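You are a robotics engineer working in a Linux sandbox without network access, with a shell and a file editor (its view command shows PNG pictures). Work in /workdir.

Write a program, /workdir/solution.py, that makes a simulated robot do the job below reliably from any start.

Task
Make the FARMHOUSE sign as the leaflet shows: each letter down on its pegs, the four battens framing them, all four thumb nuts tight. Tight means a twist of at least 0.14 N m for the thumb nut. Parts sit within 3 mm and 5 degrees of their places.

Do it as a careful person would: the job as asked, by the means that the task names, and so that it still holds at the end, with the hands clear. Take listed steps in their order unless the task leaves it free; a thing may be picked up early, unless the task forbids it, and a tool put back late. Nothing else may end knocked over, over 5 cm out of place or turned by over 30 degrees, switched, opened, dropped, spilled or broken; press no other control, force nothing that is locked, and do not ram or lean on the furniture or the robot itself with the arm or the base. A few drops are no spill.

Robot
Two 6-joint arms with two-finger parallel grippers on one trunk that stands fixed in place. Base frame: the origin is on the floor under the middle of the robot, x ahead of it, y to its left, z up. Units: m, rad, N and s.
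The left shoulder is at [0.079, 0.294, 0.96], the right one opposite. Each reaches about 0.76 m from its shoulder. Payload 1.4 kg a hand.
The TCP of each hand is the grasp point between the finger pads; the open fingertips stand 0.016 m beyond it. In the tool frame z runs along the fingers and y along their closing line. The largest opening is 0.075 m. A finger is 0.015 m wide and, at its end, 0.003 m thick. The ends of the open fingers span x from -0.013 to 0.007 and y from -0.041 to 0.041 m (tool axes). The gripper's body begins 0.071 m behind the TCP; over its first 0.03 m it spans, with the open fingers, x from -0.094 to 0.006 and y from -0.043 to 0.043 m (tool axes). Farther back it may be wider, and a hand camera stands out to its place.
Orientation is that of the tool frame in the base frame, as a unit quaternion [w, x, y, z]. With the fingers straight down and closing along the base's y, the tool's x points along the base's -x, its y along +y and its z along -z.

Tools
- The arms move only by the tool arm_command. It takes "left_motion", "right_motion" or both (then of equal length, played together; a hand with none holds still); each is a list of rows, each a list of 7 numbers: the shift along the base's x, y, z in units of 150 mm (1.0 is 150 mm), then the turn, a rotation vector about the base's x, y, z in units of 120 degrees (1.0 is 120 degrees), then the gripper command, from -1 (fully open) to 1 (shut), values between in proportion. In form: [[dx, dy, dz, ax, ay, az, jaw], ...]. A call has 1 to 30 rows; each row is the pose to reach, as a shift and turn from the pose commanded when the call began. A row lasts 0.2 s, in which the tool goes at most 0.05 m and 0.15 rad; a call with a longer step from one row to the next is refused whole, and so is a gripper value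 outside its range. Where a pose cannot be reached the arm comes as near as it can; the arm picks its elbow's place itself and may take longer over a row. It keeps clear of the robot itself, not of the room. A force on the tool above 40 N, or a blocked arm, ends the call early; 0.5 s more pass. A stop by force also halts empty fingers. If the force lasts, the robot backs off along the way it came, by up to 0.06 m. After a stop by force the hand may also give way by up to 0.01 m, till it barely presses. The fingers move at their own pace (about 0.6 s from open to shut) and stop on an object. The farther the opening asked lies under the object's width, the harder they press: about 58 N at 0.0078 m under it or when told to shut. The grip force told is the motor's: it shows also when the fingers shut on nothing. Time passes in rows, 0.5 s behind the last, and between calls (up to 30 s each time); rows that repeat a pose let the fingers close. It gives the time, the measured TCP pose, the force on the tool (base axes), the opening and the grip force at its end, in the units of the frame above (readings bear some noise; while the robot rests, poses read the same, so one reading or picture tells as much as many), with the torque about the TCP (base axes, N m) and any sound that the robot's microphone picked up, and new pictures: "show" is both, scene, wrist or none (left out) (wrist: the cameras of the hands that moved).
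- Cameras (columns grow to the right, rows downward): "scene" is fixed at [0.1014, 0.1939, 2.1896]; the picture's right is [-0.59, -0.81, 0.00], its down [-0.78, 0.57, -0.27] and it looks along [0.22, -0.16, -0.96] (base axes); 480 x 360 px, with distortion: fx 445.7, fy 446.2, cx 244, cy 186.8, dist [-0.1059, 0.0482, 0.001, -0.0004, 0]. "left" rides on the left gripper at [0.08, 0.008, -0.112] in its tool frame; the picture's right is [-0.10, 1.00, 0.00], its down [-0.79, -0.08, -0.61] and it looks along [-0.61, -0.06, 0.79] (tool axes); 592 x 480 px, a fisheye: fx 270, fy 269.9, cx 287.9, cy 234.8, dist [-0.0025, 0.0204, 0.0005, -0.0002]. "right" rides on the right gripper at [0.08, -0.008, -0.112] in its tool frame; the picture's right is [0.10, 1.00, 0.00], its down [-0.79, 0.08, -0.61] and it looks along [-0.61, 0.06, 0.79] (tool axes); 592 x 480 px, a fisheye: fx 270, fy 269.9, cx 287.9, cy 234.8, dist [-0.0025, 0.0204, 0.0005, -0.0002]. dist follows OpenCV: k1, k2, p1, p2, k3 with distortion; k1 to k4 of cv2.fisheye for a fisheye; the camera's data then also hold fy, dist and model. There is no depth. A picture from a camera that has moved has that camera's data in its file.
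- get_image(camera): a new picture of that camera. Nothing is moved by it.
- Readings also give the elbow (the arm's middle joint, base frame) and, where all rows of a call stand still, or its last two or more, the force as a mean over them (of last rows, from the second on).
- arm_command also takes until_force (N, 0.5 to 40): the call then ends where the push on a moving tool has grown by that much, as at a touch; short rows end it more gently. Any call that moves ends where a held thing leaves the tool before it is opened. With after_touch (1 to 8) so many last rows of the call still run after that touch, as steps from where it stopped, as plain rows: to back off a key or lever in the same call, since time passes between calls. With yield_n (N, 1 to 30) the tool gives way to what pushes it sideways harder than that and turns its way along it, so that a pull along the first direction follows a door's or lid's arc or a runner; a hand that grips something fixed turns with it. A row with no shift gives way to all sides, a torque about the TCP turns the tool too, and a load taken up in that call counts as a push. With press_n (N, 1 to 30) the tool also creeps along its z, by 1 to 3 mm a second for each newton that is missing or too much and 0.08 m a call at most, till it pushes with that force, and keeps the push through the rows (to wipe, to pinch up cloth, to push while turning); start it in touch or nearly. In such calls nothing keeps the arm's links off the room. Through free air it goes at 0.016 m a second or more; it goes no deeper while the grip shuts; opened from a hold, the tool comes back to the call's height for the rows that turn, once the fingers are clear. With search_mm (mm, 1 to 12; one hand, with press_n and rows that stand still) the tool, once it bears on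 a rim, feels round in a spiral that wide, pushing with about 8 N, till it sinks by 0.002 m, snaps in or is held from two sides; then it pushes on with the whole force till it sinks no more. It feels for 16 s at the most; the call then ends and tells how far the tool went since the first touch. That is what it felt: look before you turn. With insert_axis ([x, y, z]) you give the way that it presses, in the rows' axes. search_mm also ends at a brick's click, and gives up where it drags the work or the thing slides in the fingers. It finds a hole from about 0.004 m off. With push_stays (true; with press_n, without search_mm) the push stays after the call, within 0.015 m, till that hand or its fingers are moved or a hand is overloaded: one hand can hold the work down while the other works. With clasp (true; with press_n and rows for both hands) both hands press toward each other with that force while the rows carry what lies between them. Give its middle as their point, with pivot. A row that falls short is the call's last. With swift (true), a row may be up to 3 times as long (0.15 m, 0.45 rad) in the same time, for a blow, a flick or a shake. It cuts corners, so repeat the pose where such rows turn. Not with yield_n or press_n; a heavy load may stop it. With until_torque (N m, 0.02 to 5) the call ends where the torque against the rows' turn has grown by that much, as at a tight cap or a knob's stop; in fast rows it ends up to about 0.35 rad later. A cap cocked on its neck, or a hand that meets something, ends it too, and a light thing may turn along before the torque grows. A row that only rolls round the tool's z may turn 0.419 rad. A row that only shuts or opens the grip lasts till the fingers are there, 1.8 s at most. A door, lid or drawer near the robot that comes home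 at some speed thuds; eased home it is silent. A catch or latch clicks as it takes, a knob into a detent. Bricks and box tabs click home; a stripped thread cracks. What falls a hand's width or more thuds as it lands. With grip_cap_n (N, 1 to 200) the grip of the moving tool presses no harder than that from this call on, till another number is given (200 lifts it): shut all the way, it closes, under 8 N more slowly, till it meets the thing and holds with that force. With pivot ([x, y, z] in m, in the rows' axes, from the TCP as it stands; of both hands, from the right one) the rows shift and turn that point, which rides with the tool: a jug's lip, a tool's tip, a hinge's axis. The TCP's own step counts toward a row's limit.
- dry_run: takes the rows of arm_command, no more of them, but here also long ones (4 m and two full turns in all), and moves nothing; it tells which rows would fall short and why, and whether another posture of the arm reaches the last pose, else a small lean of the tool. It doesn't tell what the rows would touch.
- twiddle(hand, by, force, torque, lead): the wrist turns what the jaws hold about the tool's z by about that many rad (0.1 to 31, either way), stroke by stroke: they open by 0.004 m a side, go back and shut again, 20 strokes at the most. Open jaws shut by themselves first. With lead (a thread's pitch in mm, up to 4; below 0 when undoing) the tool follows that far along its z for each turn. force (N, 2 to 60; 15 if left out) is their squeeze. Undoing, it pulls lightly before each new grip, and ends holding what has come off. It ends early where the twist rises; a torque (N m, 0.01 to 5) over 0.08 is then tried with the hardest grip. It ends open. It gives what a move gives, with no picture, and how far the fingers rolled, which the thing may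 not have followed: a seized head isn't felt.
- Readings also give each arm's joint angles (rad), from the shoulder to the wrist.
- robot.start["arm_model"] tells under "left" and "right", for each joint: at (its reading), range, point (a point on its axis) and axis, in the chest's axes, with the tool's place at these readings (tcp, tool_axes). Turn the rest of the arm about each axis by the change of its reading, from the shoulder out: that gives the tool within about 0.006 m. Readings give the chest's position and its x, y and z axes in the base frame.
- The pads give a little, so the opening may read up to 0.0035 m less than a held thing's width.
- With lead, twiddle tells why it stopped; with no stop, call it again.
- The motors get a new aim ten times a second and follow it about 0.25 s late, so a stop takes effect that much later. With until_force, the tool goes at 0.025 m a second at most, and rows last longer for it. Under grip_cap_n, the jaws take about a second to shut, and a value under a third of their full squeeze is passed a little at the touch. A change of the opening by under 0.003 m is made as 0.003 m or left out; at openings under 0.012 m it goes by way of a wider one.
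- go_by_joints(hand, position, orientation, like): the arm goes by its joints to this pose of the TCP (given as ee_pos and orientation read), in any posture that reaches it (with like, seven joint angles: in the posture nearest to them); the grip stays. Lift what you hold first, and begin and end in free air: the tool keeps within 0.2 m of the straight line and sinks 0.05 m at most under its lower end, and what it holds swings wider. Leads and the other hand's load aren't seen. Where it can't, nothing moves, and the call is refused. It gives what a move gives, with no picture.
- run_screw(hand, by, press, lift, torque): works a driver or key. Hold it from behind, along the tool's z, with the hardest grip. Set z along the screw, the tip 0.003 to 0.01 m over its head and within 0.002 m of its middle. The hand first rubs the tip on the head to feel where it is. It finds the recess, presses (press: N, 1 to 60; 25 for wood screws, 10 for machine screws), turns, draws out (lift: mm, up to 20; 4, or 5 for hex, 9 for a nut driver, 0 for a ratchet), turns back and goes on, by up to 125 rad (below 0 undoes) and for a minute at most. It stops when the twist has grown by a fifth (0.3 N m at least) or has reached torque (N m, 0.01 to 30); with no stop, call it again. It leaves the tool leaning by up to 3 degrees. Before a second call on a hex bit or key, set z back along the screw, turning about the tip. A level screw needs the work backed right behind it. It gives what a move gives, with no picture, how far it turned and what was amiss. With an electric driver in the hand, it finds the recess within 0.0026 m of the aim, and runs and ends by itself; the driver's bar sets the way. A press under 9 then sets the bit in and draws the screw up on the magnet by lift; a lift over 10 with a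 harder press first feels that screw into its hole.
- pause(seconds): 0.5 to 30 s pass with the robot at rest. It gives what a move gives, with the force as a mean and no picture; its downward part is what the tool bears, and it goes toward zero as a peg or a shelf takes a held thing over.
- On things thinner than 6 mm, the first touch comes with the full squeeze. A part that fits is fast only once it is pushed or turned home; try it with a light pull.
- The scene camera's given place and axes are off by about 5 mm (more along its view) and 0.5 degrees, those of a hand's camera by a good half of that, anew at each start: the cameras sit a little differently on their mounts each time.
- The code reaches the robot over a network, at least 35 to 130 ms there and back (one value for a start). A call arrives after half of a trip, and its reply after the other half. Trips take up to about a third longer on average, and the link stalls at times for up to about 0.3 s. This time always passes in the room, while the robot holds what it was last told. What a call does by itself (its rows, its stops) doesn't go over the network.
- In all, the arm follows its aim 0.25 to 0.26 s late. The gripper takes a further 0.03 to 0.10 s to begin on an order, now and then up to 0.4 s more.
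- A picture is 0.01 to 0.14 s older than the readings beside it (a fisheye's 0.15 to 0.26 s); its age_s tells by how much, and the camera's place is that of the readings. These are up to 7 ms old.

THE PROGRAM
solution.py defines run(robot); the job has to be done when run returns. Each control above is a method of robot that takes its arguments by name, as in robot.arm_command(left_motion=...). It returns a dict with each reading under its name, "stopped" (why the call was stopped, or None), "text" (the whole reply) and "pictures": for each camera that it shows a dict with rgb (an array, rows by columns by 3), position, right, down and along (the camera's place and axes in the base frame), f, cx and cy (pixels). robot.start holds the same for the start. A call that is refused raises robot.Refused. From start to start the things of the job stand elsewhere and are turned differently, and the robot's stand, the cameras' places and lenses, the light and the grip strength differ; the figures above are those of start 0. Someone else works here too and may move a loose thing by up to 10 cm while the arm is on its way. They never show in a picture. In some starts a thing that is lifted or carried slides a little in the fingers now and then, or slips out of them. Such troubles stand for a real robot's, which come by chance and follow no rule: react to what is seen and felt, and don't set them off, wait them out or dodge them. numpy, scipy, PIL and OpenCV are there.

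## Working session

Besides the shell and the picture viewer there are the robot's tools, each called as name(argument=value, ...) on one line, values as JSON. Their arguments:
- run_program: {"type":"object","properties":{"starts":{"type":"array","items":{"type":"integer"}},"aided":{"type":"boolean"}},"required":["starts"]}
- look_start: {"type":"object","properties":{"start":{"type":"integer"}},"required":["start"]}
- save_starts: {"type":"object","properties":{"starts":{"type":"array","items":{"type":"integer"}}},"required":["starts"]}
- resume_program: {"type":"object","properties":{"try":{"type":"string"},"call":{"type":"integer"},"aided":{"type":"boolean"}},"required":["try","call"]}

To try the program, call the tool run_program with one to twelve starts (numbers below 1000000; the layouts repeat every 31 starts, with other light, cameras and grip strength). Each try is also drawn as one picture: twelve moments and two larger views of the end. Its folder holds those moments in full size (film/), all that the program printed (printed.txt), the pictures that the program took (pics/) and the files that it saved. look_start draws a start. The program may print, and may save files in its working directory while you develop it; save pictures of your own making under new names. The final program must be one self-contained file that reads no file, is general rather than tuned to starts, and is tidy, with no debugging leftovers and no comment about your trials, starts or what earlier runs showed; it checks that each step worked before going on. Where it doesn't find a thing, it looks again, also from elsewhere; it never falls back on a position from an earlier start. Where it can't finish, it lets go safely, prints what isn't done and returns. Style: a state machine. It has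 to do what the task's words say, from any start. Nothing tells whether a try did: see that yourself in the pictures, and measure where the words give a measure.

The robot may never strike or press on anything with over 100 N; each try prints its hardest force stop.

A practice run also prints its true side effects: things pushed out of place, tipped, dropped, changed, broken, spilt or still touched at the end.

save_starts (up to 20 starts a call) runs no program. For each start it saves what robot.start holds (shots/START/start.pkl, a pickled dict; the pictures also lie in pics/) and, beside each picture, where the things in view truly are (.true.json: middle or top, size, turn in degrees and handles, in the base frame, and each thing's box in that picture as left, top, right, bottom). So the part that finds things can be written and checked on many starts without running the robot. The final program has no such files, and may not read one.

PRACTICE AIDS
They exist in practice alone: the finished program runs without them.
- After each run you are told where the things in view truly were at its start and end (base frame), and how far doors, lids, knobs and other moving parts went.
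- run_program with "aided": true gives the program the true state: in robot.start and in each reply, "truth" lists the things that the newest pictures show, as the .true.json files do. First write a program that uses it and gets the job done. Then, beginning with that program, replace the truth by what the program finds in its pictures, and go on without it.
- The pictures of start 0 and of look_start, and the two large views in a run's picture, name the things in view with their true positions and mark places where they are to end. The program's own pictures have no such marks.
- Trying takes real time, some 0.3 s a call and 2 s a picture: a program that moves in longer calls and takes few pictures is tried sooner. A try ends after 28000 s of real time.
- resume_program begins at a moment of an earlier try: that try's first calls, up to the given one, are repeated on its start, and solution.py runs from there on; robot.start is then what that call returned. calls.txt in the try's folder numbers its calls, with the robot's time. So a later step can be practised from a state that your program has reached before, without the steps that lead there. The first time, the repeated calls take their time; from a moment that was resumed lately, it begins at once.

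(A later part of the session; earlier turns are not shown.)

```bash
cd /workdir; cat src/p8_job.py
```

```text
# ---------------------------------------------------------------- the job

ENGAGE = {"letter": PEG_HEIGHT, "short batten": STUD_HEIGHT, "long batten": STUD_HEIGHT - LONG.height / 2,
          "nut": STUD_HEIGHT - LONG.height}
TOLERANCE = 1.1 * MM
MOST_FAILURES, MOST_TROUBLES = 12, 90
STROKE_GRASP = frame(pointing(0, SCREWING_PITCH)) @ frame(at=-PAD)
STROKE_HEIGHT, STROKE_OPENING = LONG.height + 20 * MM, NUT.WIDTH + 16 * MM
LOOSE_TURNS, TWIST = 4.2, 0.27


class Job:
    """The state machine: each state is a method that returns the next one."""

    def __init__(self, robot):
        self.robot = robot
        self.cell = Cell(robot)
        self.body, self.table, self.planner = self.cell.body, self.cell.table, self.cell.planner
        self.plan = self.pull = None
        self.attempts, self.pinned, self.grasps = 0, set(), {}
        self.aims, self.origins = {}, {}
        self.troubles = self.surveys = 0

    def run(self, state):
        while state:
            try:
                state = state()
            except (Trouble, self.robot.Refused) as trouble:
                print(f"{state.__name__}: {trouble}")
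                self.troubles += 1
                state = self.recover if self.troubles < MOST_TROUBLES + 10 else None

    def wake(self):
        """Finds the board with each hand's camera."""
        for arm in self.cell.arms:
            self.body.take_command(arm)
            for x, y in ((0.33, 0.15), (0.4, 0.1), (0.28, 0.1)):
                if self.cell.see(arm).tied:
                    break
                self.cell.travel({arm: inverse(self.cell.calibration.board)
                                  @ frame(pointing(0), (x, -y * arm.outward, 0.97))})
            else:
                print("The board is not in sight.")
                return self.finish
        return self.calibrate

    def calibrate(self):
        """Looks at the board in several postures, which tells how far each arm's readings are off."""
        for arm in self.cell.arms:
            side = arm.outward
            for x, distance, yaw in ((0.18, 0.28, 0), (0.2, 0.22, 55), (0.12, 0.2, -30), (0.18, 0.2, 90)):
                self.cell.look_at(arm, (side * x, -0.01, 0), distance, (90 + side * yaw) * DEG)
        return self.survey

    def survey(self):
        """Looks over the table until no part is missing, each time from other places."""
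        aside = 0.045 * (self.surveys > 0) * np.array([np.cos(2.4 * self.surveys), np.sin(2.4 * self.surveys), 0])
        self.surveys += 1
        for spots, wanted in ((SURVEY[:6], self.table.parts), (SURVEY[6:], self.table.open_parts())):
            for arm in self.cell.arms[::-1]:
                for x, y in spots:
                    spot = aside + (arm.outward * x, y, MAT_Z)
                    view = any(part.pose is None for part in wanted) and self.cell.look_at(arm, spot, 0.22)
                    if view:
                        self.table.search(view, spot, 0.14)
        for part in self.table.open_parts():
            part.failures += 3 * (part.pose is None)
        return self.choose

    def seek(self):
        """Looks for the missing parts where they were last seen, then everywhere."""
        for part in self.table.missing():
            for distance, yaw in ((0.26, None), (0.22, 30 * DEG), (0.22, 150 * DEG)):
                if part.pose is None and part.last_seen is not None:
                    spot = np.r_[part.last_seen[:2], MAT_Z]
                    arm = min(self.cell.arms, key=lambda arm: -arm.outward * spot[0])
                    view = self.cell.look_at(arm, spot, distance, yaw)
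                    for floor in (MAT_Z, 8 * MM):
                        if view and part.pose is None:
                            self.table.search(view, spot, 0.15, floor)
            part.last_seen = None
        return self.survey if any(part.pose is None for part in self.table.open_parts()) else self.choose

    def choose(self):
        """Picks the next part of the present step and plans its way."""
        parts = self.table.open_parts()
        if self.troubles > MOST_TROUBLES or any(part.failures > MOST_FAILURES for part in parts):
            return self.finish
        if not parts:
            return self.tighten
        known = [part for part in parts if part.pose is not None]
        if len(known) < len(parts):
            return self.seek
        for part in known:
            part.pose = resting(part.shape, part.pose)
        if known[0].shape is NUT:
            return self.choose_nut
        known.sort(key=lambda part: part.pose[1, 3] if part.shape is LONG else abs(PLACES[part.shape][0][0, 3]))
        for part in known:
            self.plan = self.planner.direct(part, part.pose)
            if self.plan and self.plan.cost < 2 + part.failures:
                return self.vet
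        self.plan = min(filter(None, map(self.planner.plan, known)), key=lambda plan: plan.cost, default=None)
        return self.vet if self.plan else self.doubt

    def doubt(self):
        """Has the parts for which no way was found sought and measured anew."""
        for part in self.table.open_parts():
            part.failures += 3
            part.forget()
        return self.choose

    def choose_nut(self):
        """Picks the nut that lies nearest to a free stud, and plans its way once it is known how it lies."""
        def distance(part):
            return min(norm(place[:2, 3] - part.pose[:2, 3]) for place in self.table.free_places(NUT))

        part = min(self.table.open_parts(), key=lambda part: distance(part) + 0.05 * part.failures)
        self.plan = Plan(part, {}, part.pose, None, 0)
        self.pull = self.planner.pull(part)
        if self.pull:
            return self.drag
        if not part.inspected:
            return self.inspect
        self.plan = self.planner.plan(part)
        if not self.plan:
            part.failures += 2
            part.forget()
        return self.vet if self.plan else self.choose

    def drag(self):
        """Draws a nut that lies out of reach nearer, with a fingertip on its top."""
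        part = self.plan.part
        arm, tool, way = self.pull
        planned = part.pose[:3, 3]
        self.cell.travel({arm: shift(z=HOVER) @ tool})
        self.body.jaws({arm: 0.0})
        for height in (16 * MM, 4 * MM):
            view = self.cell.locate(part, [arm])[arm]
            miss = (resting(NUT, part.pose, view.eye)[:3, 3] - planned) * [1, 1, 0]
            if norm(miss) > 12 * MM:
                raise Trouble("the thumb nut lies otherwise than planned")
            aim = shift(*miss) @ tool @ view.to_arm
            self.body.settle({arm: shift(z=height) @ aim}, 2.5 * MM)
        for goal in (aim, shift(*way) @ aim):
            self.body.move({arm: shift(z=-12 * MM) @ goal}, 0.004, free=False)
        self.body.move({arm: shift(z=HOVER) @ arm.tool}, 0.01, free=False)
        part.pose = shift(*(0.7 * way)) @ part.pose
        part.failures += 1
        part.forget()
        return self.choose

    def inspect(self):
        """Looks at a nut from several sides till it is plain which way up it lies."""
        part, sights, total, clearest = self.plan.part, [], 0, None
        for _ in range(4):
            arm, tool = self.planner.side_view(part, sights) or (None, None)
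            if arm is None:
                break
            self.cell.travel({arm: tool})
            self.body.jaws({arm: STROKE_OPENING})
            view = self.cell.see(arm)
            sights.append(unit(view.eye - part.pose[:3, 3]))
            fits = fit_nut_all_ways(view, part.pose[:3, 3], self.table.solids(but=part))
            closeness = max(fit.closeness for fit in fits)
            if closeness > 0.5:
                total = total + ramp(closeness, 0.5, 0.75) ** 2 * np.array([nut_likeness(view, fit) for fit in fits])
                clearest = fits if not clearest or closeness > max(fit.closeness for fit in clearest) else clearest
                axes = np.array([fit.pose[:3, 2] for fit in clearest])
                if total.max() > total[axes @ axes[total.argmax()] < np.cos(45 * DEG)].max() + 0.15:
                    break
            elif not clearest and len(sights) > 1:
                break
        if sights and not clearest:
            raise Lost(part)
        if clearest:
            part.pose = resting(NUT, clearest[total.argmax()].pose)
        part.inspected = True
        return self.choose

    def vet(self):
        """Has the robot confirm that it can take the plan's poses."""
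        plan = self.plan
        for arm, hold in plan.holds.items():
            for tool in (plan.part.pose @ hold.coming, plan.goal @ hold.tool):
                if not self.body.allows(arm, tool) or not self.body.allows(arm, shift(z=HOVER) @ tool):
                    return self.choose
        return self.approach

    def approach(self):
        """Brings the open hands over the part and measures it from there."""
        part, holds = self.plan.part, self.plan.holds
        planned = part.pose
        self.cell.travel({arm: shift(z=HOVER) @ planned @ hold.coming for arm, hold in holds.items()})
        self.body.jaws({arm: hold.opening for arm, hold in holds.items()})
        for height in (19 * MM, 0):
            views = self.cell.locate(part, holds)
            for arm, hold in holds.items():
                if height:
                    self.cell.check_neighbours(views[arm], part)
                change = six(inverse(planned @ hold.coming) @ part.pose @ hold.coming)
                if norm(change[:3]) > 12 * MM or norm(change[3:]) > 10 * DEG:
                    raise Trouble(f"the {part.shape.name} lies otherwise than planned")
            self.aims = {arm: shift(z=height) @ part.pose @ hold.coming @ views[arm].to_arm for arm, hold in holds.items()}
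            self.body.settle(self.aims, 2.5 * MM + height / 4)
        return self.grip

    def grip(self):
        """Shuts the fingers, lifts the part a little and measures how it sits in them."""
        part, holds = self.plan.part, self.plan.holds
        pressed = {arm: shift(z=-2 * MM) @ self.aims[arm] for arm, hold in holds.items() if hold.pressed}
        if pressed:
            self.body.move(pressed, 0.003, push=-3 * UP)
        aims = self.aims | {arm: shift(z=arm.tool[2, 3] - aim[2, 3]) @ aim for arm, aim in pressed.items()}
        misses = {arm: six(inverse(aims[arm]) @ arm.tool) * [1, 0, 1, 0, 1, 0] for arm in holds}
        self.origins = self.aims
        self.body.jaws(dict.fromkeys(holds, 0.0))
        if any(abs(arm.opening - hold.width) > 8 * MM for arm, hold in holds.items()):
            raise Trouble(f"the fingers missed the {part.shape.name}")
        self.cell.load = part
        self.cell.held = {arm: inverse(hold.tool @ small(misses[arm])) for arm, hold in holds.items()}
        self.body.move({arm: shift(z=25 * MM) @ arm.tool for arm in holds}, 0.01, free=False)
        self.attempts, self.pinned = 0, set()
        return self.carry

    def sight_load(self):
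        """Measures the held part, and keeps for each arm the tool's pose in that part's frame."""
        cell = self.cell
        views = cell.locate(cell.load, list(cell.held), IN_HAND)
        self.grasps = {arm: inverse(cell.held[arm]) @ view.to_arm for arm, view in views.items()}

    def tools_for(self, pose):
        return {arm: pose @ grasp for arm, grasp in self.grasps.items()}

    def carry(self):
        """Takes the part over its goal."""
        plan = self.plan
        self.sight_load()
        if any(np.isinf(self.planner.put_cost(arm, plan.part, plan.goal, inverse(grasp), arm.opening - 3 * MM, 1.5 * GIVE))
               for arm, grasp in self.cell.held.items()):
            raise Trouble(f"the {plan.part.shape.name} sits otherwise in the fingers than planned")
        self.take_over(shift(z=10 * MM + (0 if plan.place is None else ENGAGE[plan.part.shape.kind])) @ plan.goal)
        return self.lay_down if plan.place is None else self.align

    def take_over(self, above):
        if len(self.grasps) == 1:
            self.cell.travel(self.tools_for(above))
            return
        height = STUD_HEIGHT + 18 * MM + LONG.height / 2
        for pose in (self.cell.load.pose, above):
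            self.body.move(self.tools_for(shift(z=height - pose[2, 3]) @ pose), 0.012, free=False)

    def lay_down(self):
        """Sets the part down at its stop on the mat."""
        for height, push in ((6 * MM, None), (0, -1.5 * UP)):
            self.sight_load()
            self.body.move(self.tools_for(shift(z=height) @ self.plan.goal), 0.005, free=False, push=push)
        return self.release

    def holes(self, pose):
        """The lower ends of the held part's holes at a pose."""
        shape = self.plan.part.shape
        return apply(pose, at_height(shape.holes, 0 if shape is LONG else -shape.height / 2))

    def align(self):
        """Steers the holes over their pegs or studs, just above the tips."""
        part = self.plan.part
        stray = 0.4 * MM * np.clip(self.attempts - 1, 0, 3) if part.shape is NUT else 1.2 * MM * (self.attempts > 0)
        dither = stray * np.array([np.cos(2.4 * self.attempts), np.sin(2.4 * self.attempts)])
        tips = shift(*dither, ENGAGE[part.shape.kind]) @ self.plan.goal
        for step in range(6):
            self.sight_load()
            steer = self.steer_one if len(self.grasps) == 1 else self.steer_two
            if steer(tips, TOLERANCE + 0.25 * MM * max(step - 1, 0)):
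                break
        else:
            self.sight_load()
        return self.engage if part.shape is NUT else self.insert

    def steer_one(self, tips, tolerance):
        """Corrects one hand so that its shoulder alone will lower the holes onto the tips; True if they are there."""
        (arm,), pose = self.grasps, self.plan.part.pose
        holes = self.holes(pose)
        rates = arm.rates(holes.mean(0))
        slope = rates[:3, 1] / rates[2, 1]
        errors = self.holes(tips) - holes
        height = -errors[:, 2].mean()
        misses = (errors + slope * height)[:, :2]
        worst = norm(misses, axis=1).max()
        if not 1.5 * MM < height < 7 * MM or worst > 5 * MM or np.ptp(errors[:, 2]) > 2.5 * MM:
            self.body.move(self.tools_for(shift(*(slope * 4 * MM)) @ tips), 0.003)
        elif worst > tolerance:
            wanted = np.r_[misses.mean(0), wrap(yaw_of(tips) - yaw_of(pose))]
            rates = np.r_[rates[:2] - np.outer(slope[:2], rates[2]), rates[5:]]
            self.body.follow({arm: [arm.joints + np.r_[0, 0, 0, np.linalg.solve(rates[:, 3:], 0.8 * wanted)]]})
        else:
            return True
        return False

    def steer_two(self, tips, tolerance):
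        """Corrects the hands whose end of a long batten is not on its stud yet; True if those ends are over the tips."""
        pose = self.plan.part.pose
        errors = self.holes(shift(z=4 * MM) @ tips) - self.holes(pose)
        loose = {arm: errors[self.cell.end_of(arm, pose)] for arm in self.grasps if arm not in self.pinned}
        if all(norm(error[:2]) < tolerance and abs(error[2]) < 2.5 * MM for error in loose.values()):
            return True
        self.body.move({arm: shift(*error) @ arm.tool for arm, error in loose.items()}, 0.003, free=False)
        return False

    def press_on(self, arms):
        """Lowers the holes onto the tips and presses lightly; gives the tools' poses for holes at the tips."""
        over = self.tools_for(shift(z=ENGAGE[self.plan.part.shape.kind]) @ self.plan.goal)
        paths = {}
        for arm in arms:
            drop = min(over[arm][2, 3] - arm.tool[2, 3], -0.5 * MM)
            rate = arm.rates(self.holes(self.plan.part.pose).mean(0))[2, 1]
            paths[arm] = (list(np.linspace(arm.joints, arm.joints + np.eye(6)[1] * drop / rate, 4)[1:])
                          if len(over) == 1 else arm.line(arm.tool, shift(z=drop) @ arm.tool, 0.002))
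        self.body.follow(paths, push=-5 * UP)
        return over

    def insert(self):
        """Presses the holes onto their pins, stirring where they stand on the tips."""
        loose = [arm for arm in self.grasps if arm not in self.pinned]
        over = self.press_on(loose)
        for force in (0, 1.5, 2.2):
            if force:
                self.body.stir(loose, force, 0.12 * force * (len(over) == 1))
            self.pinned |= {arm for arm in loose if arm.tool[2, 3] < over[arm][2, 3] - 4.5 * MM}
            loose = [arm for arm in loose if arm not in self.pinned]
            if not loose:
                return self.seat
        return self.retry

    def seat(self):
        """Pushes the part down along its pins, and eases it where it catches."""
        home = self.tools_for(self.plan.goal)
        high = list(home)
        for force in (0, 2, 3.2):
            if force:
                self.body.move({arm: shift(z=2 * MM) @ arm.tool for arm in high}, 0.003, push=-2.5 * UP)
                self.body.stir(high, force, 0)
            self.body.move({arm: home[arm] for arm in high}, 0.004, push=-5 * UP)
            high = [arm for arm, tool in home.items() if arm.tool[2, 3] > tool[2, 3] + 4 * MM]
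            if not high:
                return self.release
        self.pinned = set()
        return self.retry

    def engage(self):
        """Sets the nut over its stud. Where it comes to stand on the tip, that tells how it sits in the fingers."""
        cell, part = self.cell, self.plan.part
        (arm,) = self.grasps
        self.press_on([arm])
        view = cell.locate(part, [arm], IN_HAND)[arm]
        miss = part.pose[:3, 3] - self.plan.place[:3, 3]
        if miss[2] > ENGAGE["nut"] - 2.5 * MM:
            sight = part.pose[:3, 3] - view.eye
            depth = np.clip(ENGAGE["nut"] - miss[2], -4 * MM, 4 * MM)
            cell.held[arm] = inverse(view.tool) @ shift(*(sight * depth / sight[2])) @ part.pose
        elif norm(miss[:2]) < 4 * MM:
            return self.start_thread
        return self.retry

    def start_thread(self):
        """Gives the nut a first turn and tries it with a light pull."""
        cell, plan = self.cell, self.plan
        (arm, grasp), = self.grasps.items()
        path = self.planner.swing(arm, plan.place, grasp, arm.tool[2, 3] - 3 * MM, NUT_YAW)
        self.body.follow({arm: path[::-1]}, free=False)
        low = arm.tool
        self.body.move({arm: shift(z=7 * MM) @ low}, 0.003, free=False)
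        if arm.tool[2, 3] < low[2, 3] + 3 * MM:
            plan.part.pose = plan.part.place = plan.place
            cell.held, cell.load = {}, None
            self.body.move({arm: low}, 0.003, free=False)
            return self.run_down
        self.body.move({arm: shift(z=12 * MM) @ arm.tool}, 0.004, free=False)
        self.body.follow({arm: self.planner.swing(arm, plan.place, grasp, arm.tool[2, 3], NUT_YAW)}, free=False)
        return self.retry

    def strokes(self, arm, part, turns, squeeze):
        """Turns a nut stroke by stroke, with a grip so light that it slips once the nut is seated."""
        path = self.planner.swing(arm, part.place, STROKE_GRASP, STROKE_HEIGHT)
        for _ in range(max(round(turns * 2 * np.pi / max(path[-1][5] - path[0][5], 1)), 1)):
            self.body.stroke(arm, path, STROKE_OPENING, squeeze)
            if arm.opening < NUT.WIDTH - 5 * MM:
                raise Lost(part)
        self.body.jaws({arm: STROKE_OPENING})
        return path

    def run_down(self):
        """Runs the nut down to just above the batten, so that the frame stays level for the other nuts."""
        (arm,) = self.grasps
        self.strokes(arm, self.plan.part, LOOSE_TURNS, 15)
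        self.body.move({arm: shift(z=HOVER) @ arm.tool}, 0.01)
        self.cell.calibration.loosen_board(1 * MM)
        return self.choose

    def tighten(self):
        """Runs the next nut home and tightens it; each is gone over again once the others are tight."""
        loose = [part for part in self.table.parts if part.shape is NUT and part.rounds < 2 and part.failures <= MOST_FAILURES]
        if not loose:
            return self.finish
        part = min(loose, key=lambda part: (part.rounds, part.place[0, 3] * (-1) ** part.rounds))
        self.plan = Plan(part, {}, part.place, part.place, 0)
        arm = max(self.cell.arms, key=lambda arm: arm.outward * part.place[0, 3])
        path = self.planner.swing(arm, part.place, STROKE_GRASP, STROKE_HEIGHT)
        start = arm.tool_at(path[4 if part.rounds else 0])
        self.cell.travel({arm: shift(z=HOVER) @ start})
        self.body.jaws({arm: STROKE_OPENING})
        self.body.move({arm: start @ self.cell.see(arm).to_arm}, 0.007)
        for turns in (0, 0.7, 1.3) if part.rounds else (1.9, 0.7, 1.3, 2):
            if turns:
                self.body.follow({arm: path[:1]}, free=False)
                path = self.strokes(arm, part, turns, 25)
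                self.body.follow({arm: path[:5]}, free=False)
            if self.wrench(arm, part.place, max(-arm.twist, 0.11) + TWIST):
                part.rounds += 1
                break
        else:
            part.failures += 3
        self.body.move({arm: shift(z=HOVER) @ arm.tool}, 0.01)
        self.cell.calibration.loosen_board(1 * MM)
        return self.tighten

    def wrench(self, arm, place, twist):
        """Turns a nut on with the hardest grip, in small steps; True if the wrist comes to bear that twist."""
        self.body.jaws({arm: 0.0})
        start, step = arm.q[5], 0.035
        while arm.twist < twist and start - arm.q[5] < 1.1 and step < 0.3:
            before = arm.q[5]
            turning = np.linalg.solve(arm.rates(place[:3, 3]), [0, 0, 0, 0, 0, -step])
            self.body.send({arm: [arm.command + turning] * 2})
            step = 0.035 + (before - arm.q[5]) * (1.5 if arm.twist < twist - TWIST / 2 else 0.6)
        reached = arm.twist >= twist
        self.body.relax([arm])
        self.body.jaws({arm: STROKE_OPENING})
        return reached

    def retry(self):
        """Lifts the holes that have not gone on back over the tips."""
        over = self.tools_for(shift(z=ENGAGE[self.plan.part.shape.kind] + 9 * MM) @ self.plan.goal)
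        self.body.move({arm: tool for arm, tool in over.items() if arm not in self.pinned}, 0.005, free=False)
        self.attempts += 1
        if self.attempts > 7:
            raise Trouble(f"the {self.plan.part.shape.name} does not go onto its pins")
        return self.align

    def release(self):
        """Lets go and draws the hands up."""
        cell, arms = self.cell, list(self.cell.held)
        self.body.relax(arms)
        self.body.jaws({arm: min(arm.opening + 8 * MM, FULL_OPENING) for arm in arms})
        cell.load.pose = self.plan.goal
        cell.load, cell.held = None, {}
        self.body.move({arm: shift(z=HOVER) @ arm.tool for arm in arms}, 0.01)
        return self.check

    def check(self):
        """Measures where the part has come to lie."""
        part, goal = self.plan.part, self.plan.goal
        if part.shape is NUT:
            part.pose, part.inspected = resting(NUT, goal), False
            return self.choose
        self.cell.locate(part, self.plan.holds)
        self.cell.calibration.loosen_board(0.5 * MM)
        if self.plan.place is not None:
            if norm((self.holes(part.pose) - self.holes(goal)) * [1, 1, 0.6], axis=1).max() > 2.5 * MM:
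                raise Trouble(f"the {part.shape.name} is not down on its place")
            part.pose, part.place = goal, self.plan.place
        return self.choose

    def recover(self):
        """Frees the hands after a step that did not work."""
        cell = self.cell
        if self.plan:
            self.plan.part.failures += 1
            self.planner.tried += [(arm.side, aim) for arm, aim in self.aims.items()]
        self.aims = {}
        if cell.held and min(arm.opening for arm in cell.held) > 8 * MM:
            return self.put_back if self.origins else self.set_down
        return self.let_go

    def put_back(self):
        """Takes a part that is still in the fingers back to where it was picked up."""
        origins, self.origins = self.origins, {}
        self.body.move({arm: shift(z=HOVER) @ arm.tool for arm in origins}, 0.01, free=False)
        if len(origins) == 1:
            self.cell.travel({arm: shift(z=20 * MM) @ tool for arm, tool in origins.items()})
        else:
            self.body.move({arm: shift(z=HOVER + 20 * MM) @ tool for arm, tool in origins.items()}, free=False)
        self.body.move({arm: shift(z=-2 * MM) @ tool for arm, tool in origins.items()}, 0.004, free=False)
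        return self.let_go

    def set_down(self):
        """Lowers a part that cannot be taken back onto whatever lies under it."""
        cell = self.cell
        held, cell.held = cell.held, {}
        drop = MAT_Z - min(apply(arm.tool @ grasp, cell.load.shape.rim)[:, 2].min() for arm, grasp in held.items())
        self.body.move({arm: shift(z=drop) @ arm.tool for arm in held}, 0.005, free=False)
        return self.let_go

    def let_go(self):
        """Opens the fingers and draws the hands up; what they held has to be found again."""
        cell = self.cell
        busy = [arm for arm in cell.arms if arm not in cell.parked]
        if cell.load:
            cell.load.pose = frame(at=np.mean([arm.tool[:3, 3] for arm in busy], 0))
            cell.load.forget()
        cell.load, cell.held = None, {}
        for arm in busy:
            if arm.jaw > 0.9:
                self.body.relax([arm])
                self.body.jaws({arm: min(arm.opening + 10 * MM, FULL_OPENING)})
        for arm in busy:
            if arm.tool[2, 3] < 60 * MM:
                self.body.move({arm: shift(z=HOVER) @ arm.tool})
        return self.choose

    def finish(self):
        """Clears the hands and tells what is not done."""
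        for arm in self.cell.arms:
            self.cell.park(arm)
        left = [part.shape.name for part in self.table.parts if part.place is None or part.shape is NUT and not part.rounds]
        print("Not done: " + ", ".join(left) if left else "The sign is finished.")
        return None


def run(robot):
    job = Job(robot)
    job.run(job.wake)
```

```bash
cd /workdir; cat src/p7_cell.py; cat dev/nh5.py; cat dev/harness.py; cat dev/ed.py
```

```text
# ---------------------------------------------------------------- looking and moving over the table

IN_HAND = np.array([3 * MM, 3 * MM, 3 * MM, 0.1, 0.1, 0.1])
SURVEY = [(0.1, -0.125), (0.28, -0.125), (0.41, -0.06), (0.41, 0.08), (0.36, 0.22), (0.17, 0.15), (0.2, 0.28),
          (0.5, 0.18), (0.5, -0.1), (0.0, 0.0), (0.2, 0.0)]


class Cell:
    """The robot at its table: pictures tied to the board, and moves that keep clear of things."""

    def __init__(self, robot):
        self.body = Body(robot)
        self.calibration = self.body.calibration
        self.arms = list(self.body.arms.values())
        self.table = Table()
        self.planner = Planner(self.table, self.arms)
        self.parked = set()
        self.load, self.held = None, {}

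    def see(self, arm, learn=True):
        """A picture, with its tool's pose fitted to the board where that is in sight."""
        view = self.body.look(arm)
        doubt = self.calibration.doubt(arm.side, arm.q, arm.way)
        if np.trace(doubt[3:, 3:]) > 0.03 ** 2:
            view.tool = self.calibration.board @ arm.tool
            board = find_board(view, self.calibration.state[2])
            view.tool = arm.tool if board is None else inverse(board) @ view.tool
            doubt = doubt if board is None else 100 * MODEL_DOUBT
        if arm in self.held:
            self.load.pose = view.tool @ self.held[arm]
        fit = fit_board(view, 4 * doubt, (8, 5, 3, 2, 2), self.table.solids(), self.table.landmarks())
        view.tied = fit.share > 0.6 and fit.count > 80
        if view.tied:
            view.tool = fit.pose
            if learn:
                self.calibration.update(arm.side, arm.q, arm.way, fit.pose, fit.information)
            if arm.gains is None:
                arm.gains = colour_gains(view)
        view.to_arm = inverse(view.tool) @ arm.tool
        return view

    def measure(self, view, part, pose, spread=LYING):
        """Fits a part near a pose; gives None if it is not there."""
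        shape, others = part.shape, self.table.solids(but=part)
        if shape is NUT:
            return self.measure_nut(view, part, pose, others)

        def starts():
            yield pose
            yield fit_lying(view, shape, pose, others).pose
            for slide in np.array([3.5, -3.5, 7, -7, 11, -11]) * MM:
                for axis in view.tool[:3, :3].T:
                    yield shift(*(slide * axis)) @ pose

        best = Fit(pose)
        for start in starts():
            fit = view.fit(shape.close_edges, pose, spread, (6, 4, 2, 2), others, start=start)
            best = fit if fit.merit > best.merit else best
            if best.share > 0.92:
                break
        return best if best.share > 0.8 and best.count > 25 else None

    def measure_nut(self, view, part, pose, others):
        """A held nut shows little of itself: the grip tells its height, and the opening vouches where no fit does."""
        if part is not self.load:
            fit = fit_nut_nearby(view, pose, others)
            return fit if fit.share > 0.55 and fit.count > 20 else None
        fit = view.fit(NUT.edges, pose, [3 * MM, 0.5 * MM, 0.1 * MM, 0.002, 0.002, 0.002], (8, 5, 3, 2, 2), others)
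        if fit.share > 0.6 and fit.count > 8:
            return fit
        return Fit(pose) if abs(view.opening - NUT.WIDTH) < 4 * MM else None

    def locate(self, part, arms, spread=LYING):
        """Measures a part with the cameras of the hands that are at it, and gives their views."""
        views, poses = {}, {}
        for arm in arms:
            views[arm] = self.see(arm, learn=len(self.held) < 2)
            guess = views[arm].tool @ self.held[arm] if self.held else part.pose
            fit = self.measure(views[arm], part, guess, spread)
            if not fit:
                raise Lost(part)
            poses[arm] = fit.pose
        part.pose = fit.pose
        if len(arms) == 2:
            ends = {self.end_of(arm, pose): pose for arm, pose in poses.items()}
            a, b = (apply(ends[end], np.r_[part.shape.holes[end], 0]) for end in (0, 1))
            across = unit(np.cross(ends[0][:3, 2] + ends[1][:3, 2], b - a))
            part.pose = frame(np.c_[unit(b - a), across, np.cross(unit(b - a), across)], (a + b) / 2)
        for arm in self.held:
            self.held[arm] = inverse(views[arm].tool) @ part.pose
        return views

    @staticmethod
    def end_of(arm, pose):
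        """Which of a long batten's two holes is on this arm's side."""
        return int(pose[0, 0] * arm.outward > 0)

    def check_neighbours(self, view, part):
        """Measures the loose parts in sight near a part again, and forgets those that are gone."""
        for other in self.table.parts:
            if other is part or other.pose is None or other.place is not None or other.shape in (LONG, NUT):
                continue
            if norm(other.pose[:3, 3] - part.pose[:3, 3]) < 0.1:
                shown = view.visible_edges(other.shape.edges, other.pose, self.table.solids(but=other))
                if len(shown) > 0.7 * len(other.shape.edges(apply(inverse(other.pose), view.eye))):
                    fit = self.measure(view, other, other.pose)
                    if fit:
                        other.pose = fit.pose

    def outline(self, arm):
        """Points of the hand and of what it holds, in the tool's frame."""
        points = hand_points(arm.opening)
        if arm not in self.held:
            return points
        return np.vstack([points, apply(self.held[arm], self.load.shape.rim)])

    def route(self, arm, goal):
        """True joint angles that lead up, across and down to a pose."""
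        points, solids = self.outline(arm), self.table.solids(but=self.load) + PINS
        for height in (28 * MM, 42 * MM, 60 * MM) if arm in self.held else (60 * MM,):
            def raised(tool):
                return shift(-max(over_the_wall(tool), 0), 0, max(height - apply(tool, points)[:, 2].min(), 0)) @ tool

            start, end = arm.joints_for(raised(arm.tool)), arm.joints_for(raised(goal))
            tools = [raised(arm.tool_at(joints)) for joints in np.linspace(start, end, 40)]
            if min(gap_to(solids, apply(tool, points)) for tool in tools) > 10 * MM:
                break
        steps = np.array([six(inverse(A) @ B) for A, B in zip(tools, tools[1:])])
        rows = np.r_[0, np.cumsum(np.maximum(norm(steps[:, :3], axis=1) / 0.038, norm(steps[:, 3:], axis=1) / 0.118))]
        picks = np.interp(np.linspace(0, rows[-1], int(rows[-1]) + 2), rows, np.arange(40))
        across = [arm.joints_for(between(tools[min(int(i), 38)], tools[min(int(i), 38) + 1], i - min(int(i), 38)))
                  for i in picks]
        return arm.line(arm.tool, tools[0], 0.025) + across + across[-1:] + arm.line(tools[-1], goal, 0.025)

    def travel(self, goals):
        """Takes arms to their poses, after the arm that has none has made way."""
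        for arm in self.arms:
            if arm not in goals:
                self.park(arm)
        self.parked -= set(goals)
        self.body.follow({arm: self.route(arm, goal) for arm, goal in goals.items()})

    def park(self, arm):
        if arm not in self.parked:
            rest = inverse(self.calibration.board) @ frame(pointing(0), (0.33, -0.41 * arm.outward, 0.94))
            self.body.follow({arm: self.route(arm, rest)})
            self.parked.add(arm)

    def look_at(self, arm, spot, distance, yaw=None):
        tool = self.planner.viewpoint(arm, np.asarray(spot), distance, yaw)
        if tool is None:
            return None
        self.travel({arm: tool})
        return self.see(arm)
from dv import *
import dv
def hook(job,R):
    job.wake();job.calibrate()
    def op(s): return [p for p in s.parts if p.shape is NUT and p.place is None and p.failures<7]
    Table.open_parts=op
    job.survey()
    dv.LOOSE_TURNS=0.5
    def tighten(s): return None
    Job.tighten=tighten
    job.run(job.choose)
"""dev wrapper: logs, checkpoints, resume"""
import sys,os,io,traceback,copyreg
import dv
from dv import *
from rec import Rec
class Pk(pickle.Pickler):
    def persistent_id(s,o):
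        if isinstance(o,Rec): return 'robot'
        if isinstance(o,Shape): return 'shape:'+o.name
        if isinstance(o,np.ndarray) and o.shape==(4,4):
            for sh,ps in PLACES.items():
                for i,p in enumerate(ps):
                    if p is o: return 'place:%s:%d'%(sh.name,i)
SH={s.name:s for s in list(PLACES)+[BOARD,MAT,PIN,STUD]}
def dumps(o): f=io.BytesIO();Pk(f).dump(o);return f.getvalue()
def loads(b,robot=None):
    class Un(pickle.Unpickler):
        def persistent_load(s,i):
            if i=='robot': return robot
            a=i.split(':');return SH[a[1]] if a[0]=='shape' else PLACES[SH[a[1]]][int(a[2])]
    return Un(io.BytesIO(b)).load()
LOG=[];ST=['',None]
def note(*a):
    open('trace.txt','a').write(' '.join(str(x) for x in a)+'\n')
def mm(v,d=1): return '('+','.join('%.*f'%(d,x*1000) for x in np.ravel(v))+')'
def install(R):
    see0=Cell.see;meas0=Cell.measure;fb0=dv.fit_board;last={}
    def fb(*a,**k): last['f']=fb0(*a,**k);return last['f']
    dv.fit_board=fb
    def see(s,arm,*a,**k):
        before=arm.tool;v=see0(s,arm,*a,**k);f=last['f'];v.n=R.n
        LOG.append(dict(n=R.n,state=ST[0],side=arm.side,tool=v.tool,model=before,mount=arm.mount,gains=arm.gains,opening=arm.opening,q=arm.q,cmd=arm.command,board=s.calibration.board,tied=v.tied,fits=[],solids=[(a.name,b) for a,b in s.table.solids()]))
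        note('  see',R.n,arm.side[0],'%.2f/%d'%(f.share,f.count),mm(f.pose[:3,3]-before[:3,3]),'o%.1f'%(arm.opening*1e3));return v
    def meas(s,view,part,pose,*a,**k):
        f=meas0(s,view,part,pose,*a,**k);LOG[-1]['fits'].append((part.shape.name,pose,f and f.pose));j=ST[1]
        if j.plan and part is j.plan.part:
            if f is None: note('    fit',part.shape.name,'none')
            else:
                ref=j.plan.goal if ST[0] in('align','check','insert','lay_down','engage') else pose
                h=at_height(part.shape.holes,-part.shape.height/2);h=h[norm(apply(ref,h)-view.tool[:3,3],axis=1)<.25]
                note('    fit',part.shape.name,'%.2f/%d'%(f.share,f.count),*[mm(x) for x in apply(f.pose,h)-apply(ref,h)],'tilt%.1f'%(tilt_of(f.pose)/DEG))
        return f
    fo0=Body.follow
    def fo(s,paths,*a,**k):
        try: fo0(s,paths,*a,**k)
        finally:
            if ST[0] in('insert','lay_down','engage','start_thread','drag','seat','tighten'): note('    move',R.n,*[mm(arm.tool[:3,3]-arm.tool_at(p[-1])[:3,3])+' F'+str(R.last[arm.side+'_force']) for arm,p in paths.items()])
    Body.follow=fo
    Cell.see=see;Cell.measure=meas
    import nh4;nh4.logways()
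def find_checkpoint(robot,at):
    C=pickle.load(open('/workdir/runs/%s/ck.pkl'%at[0],'rb'));return at[1],C[at[1]][2],C[at[1]][3]
def main(robot,stop=None,first=None,hook=None,at=None):
    R=Rec(robot);R.last=robot.start;install(R);CK={}
    if robot.start['t']>0:
        n,name,b=find_checkpoint(robot,at);job=loads(b,R);R.last=r0=R.pause(seconds=.5);R.n=n+1;state=getattr(job,first or name);print('resumed',n,name)
    else: job=Job(R);state=job.wake
    ST[1]=job;t0=time.time();dv.print=lambda *a:note('PRINT',*a)
    def wrapstate(name):
        f=getattr(Job,name)
        def g(s):
            ST[0]=name;r=R.last;CK[R.n]=(r['t'],list(r['left_joint angles'])+list(r['right_joint angles']),name,dumps(s))
            pl=s.plan;extra=''
            if name=='approach': extra='%s %s cost%.1f at%s yaw%.0f tilt%.0f '%(pl.part.shape.name,'stop' if pl.place is None else '',pl.cost,mm(pl.part.pose[:3,3],0),yaw_of(pl.part.pose)/DEG,tilt_of(pl.part.pose)/DEG)+' '.join('%s w%.0f o%.0f p%.0f l%.0f'%(a.side,h.width*1e3,h.opening*1e3,np.arcsin((pl.part.pose@h.coming)[2,0])/-DEG,np.arcsin((pl.part.pose@h.coming)[2,1])/DEG) for a,h in pl.holds.items())+(' to%s tilt%.0f'%(mm(pl.goal[:3,3],0),tilt_of(pl.goal)/DEG) if pl.place is None else '')
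            note(name,R.n,'t%.0f'%r['t'],'rt%.0f'%(time.time()-t0),extra)
            if name=='choose': flush()
            if stop and stop(s,name): return None
            try: return f(s)
            except Exception as e: note('!!',type(e).__name__,e,R.n);raise
        g.__name__=name;setattr(Job,name,g)
    def flush():
        pickle.dump(CK,open('ck.pkl','wb'));pickle.dump((LOG,R.calls),open('log.pkl','wb'))
    for name in dv.STATES if hasattr(dv,'STATES') else [k for k,f in vars(Job).items() if callable(f) and f.__code__.co_argcount==1 and not k.startswith('_') and 'return self.' in (__import__('inspect').getsource(f)) or k=='finish']: wrapstate(name)
    try:
        if hook: hook(job,R)
        else: job.run(getattr(job,state.__name__))
    finally:
        r=R.last;CK[R.n]=(r['t'],list(r['left_joint angles'])+list(r['right_joint angles']),'choose',dumps(job));flush()
        note('end',R.n,'board',job.cell.calibration.state[:4])
def sub(p,*pairs):
    import glob
    p=glob.glob('/workdir/src/'+p+'*')[0];s=open(p).read()
    for a,b in zip(pairs[::2],pairs[1::2]):
        if isinstance(a,tuple):
            assert s.count(a[0])==1,(p,a,s.count(a[0]));i=s.index(a[0]);j=s.index(a[1],i) if a[1] else len(s);s=s[:i]+b+s[j:]
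        else:
            assert s.count(a)==1,(p,a,s.count(a));s=s.replace(a,b)
    open(p,'w').write(s)
```

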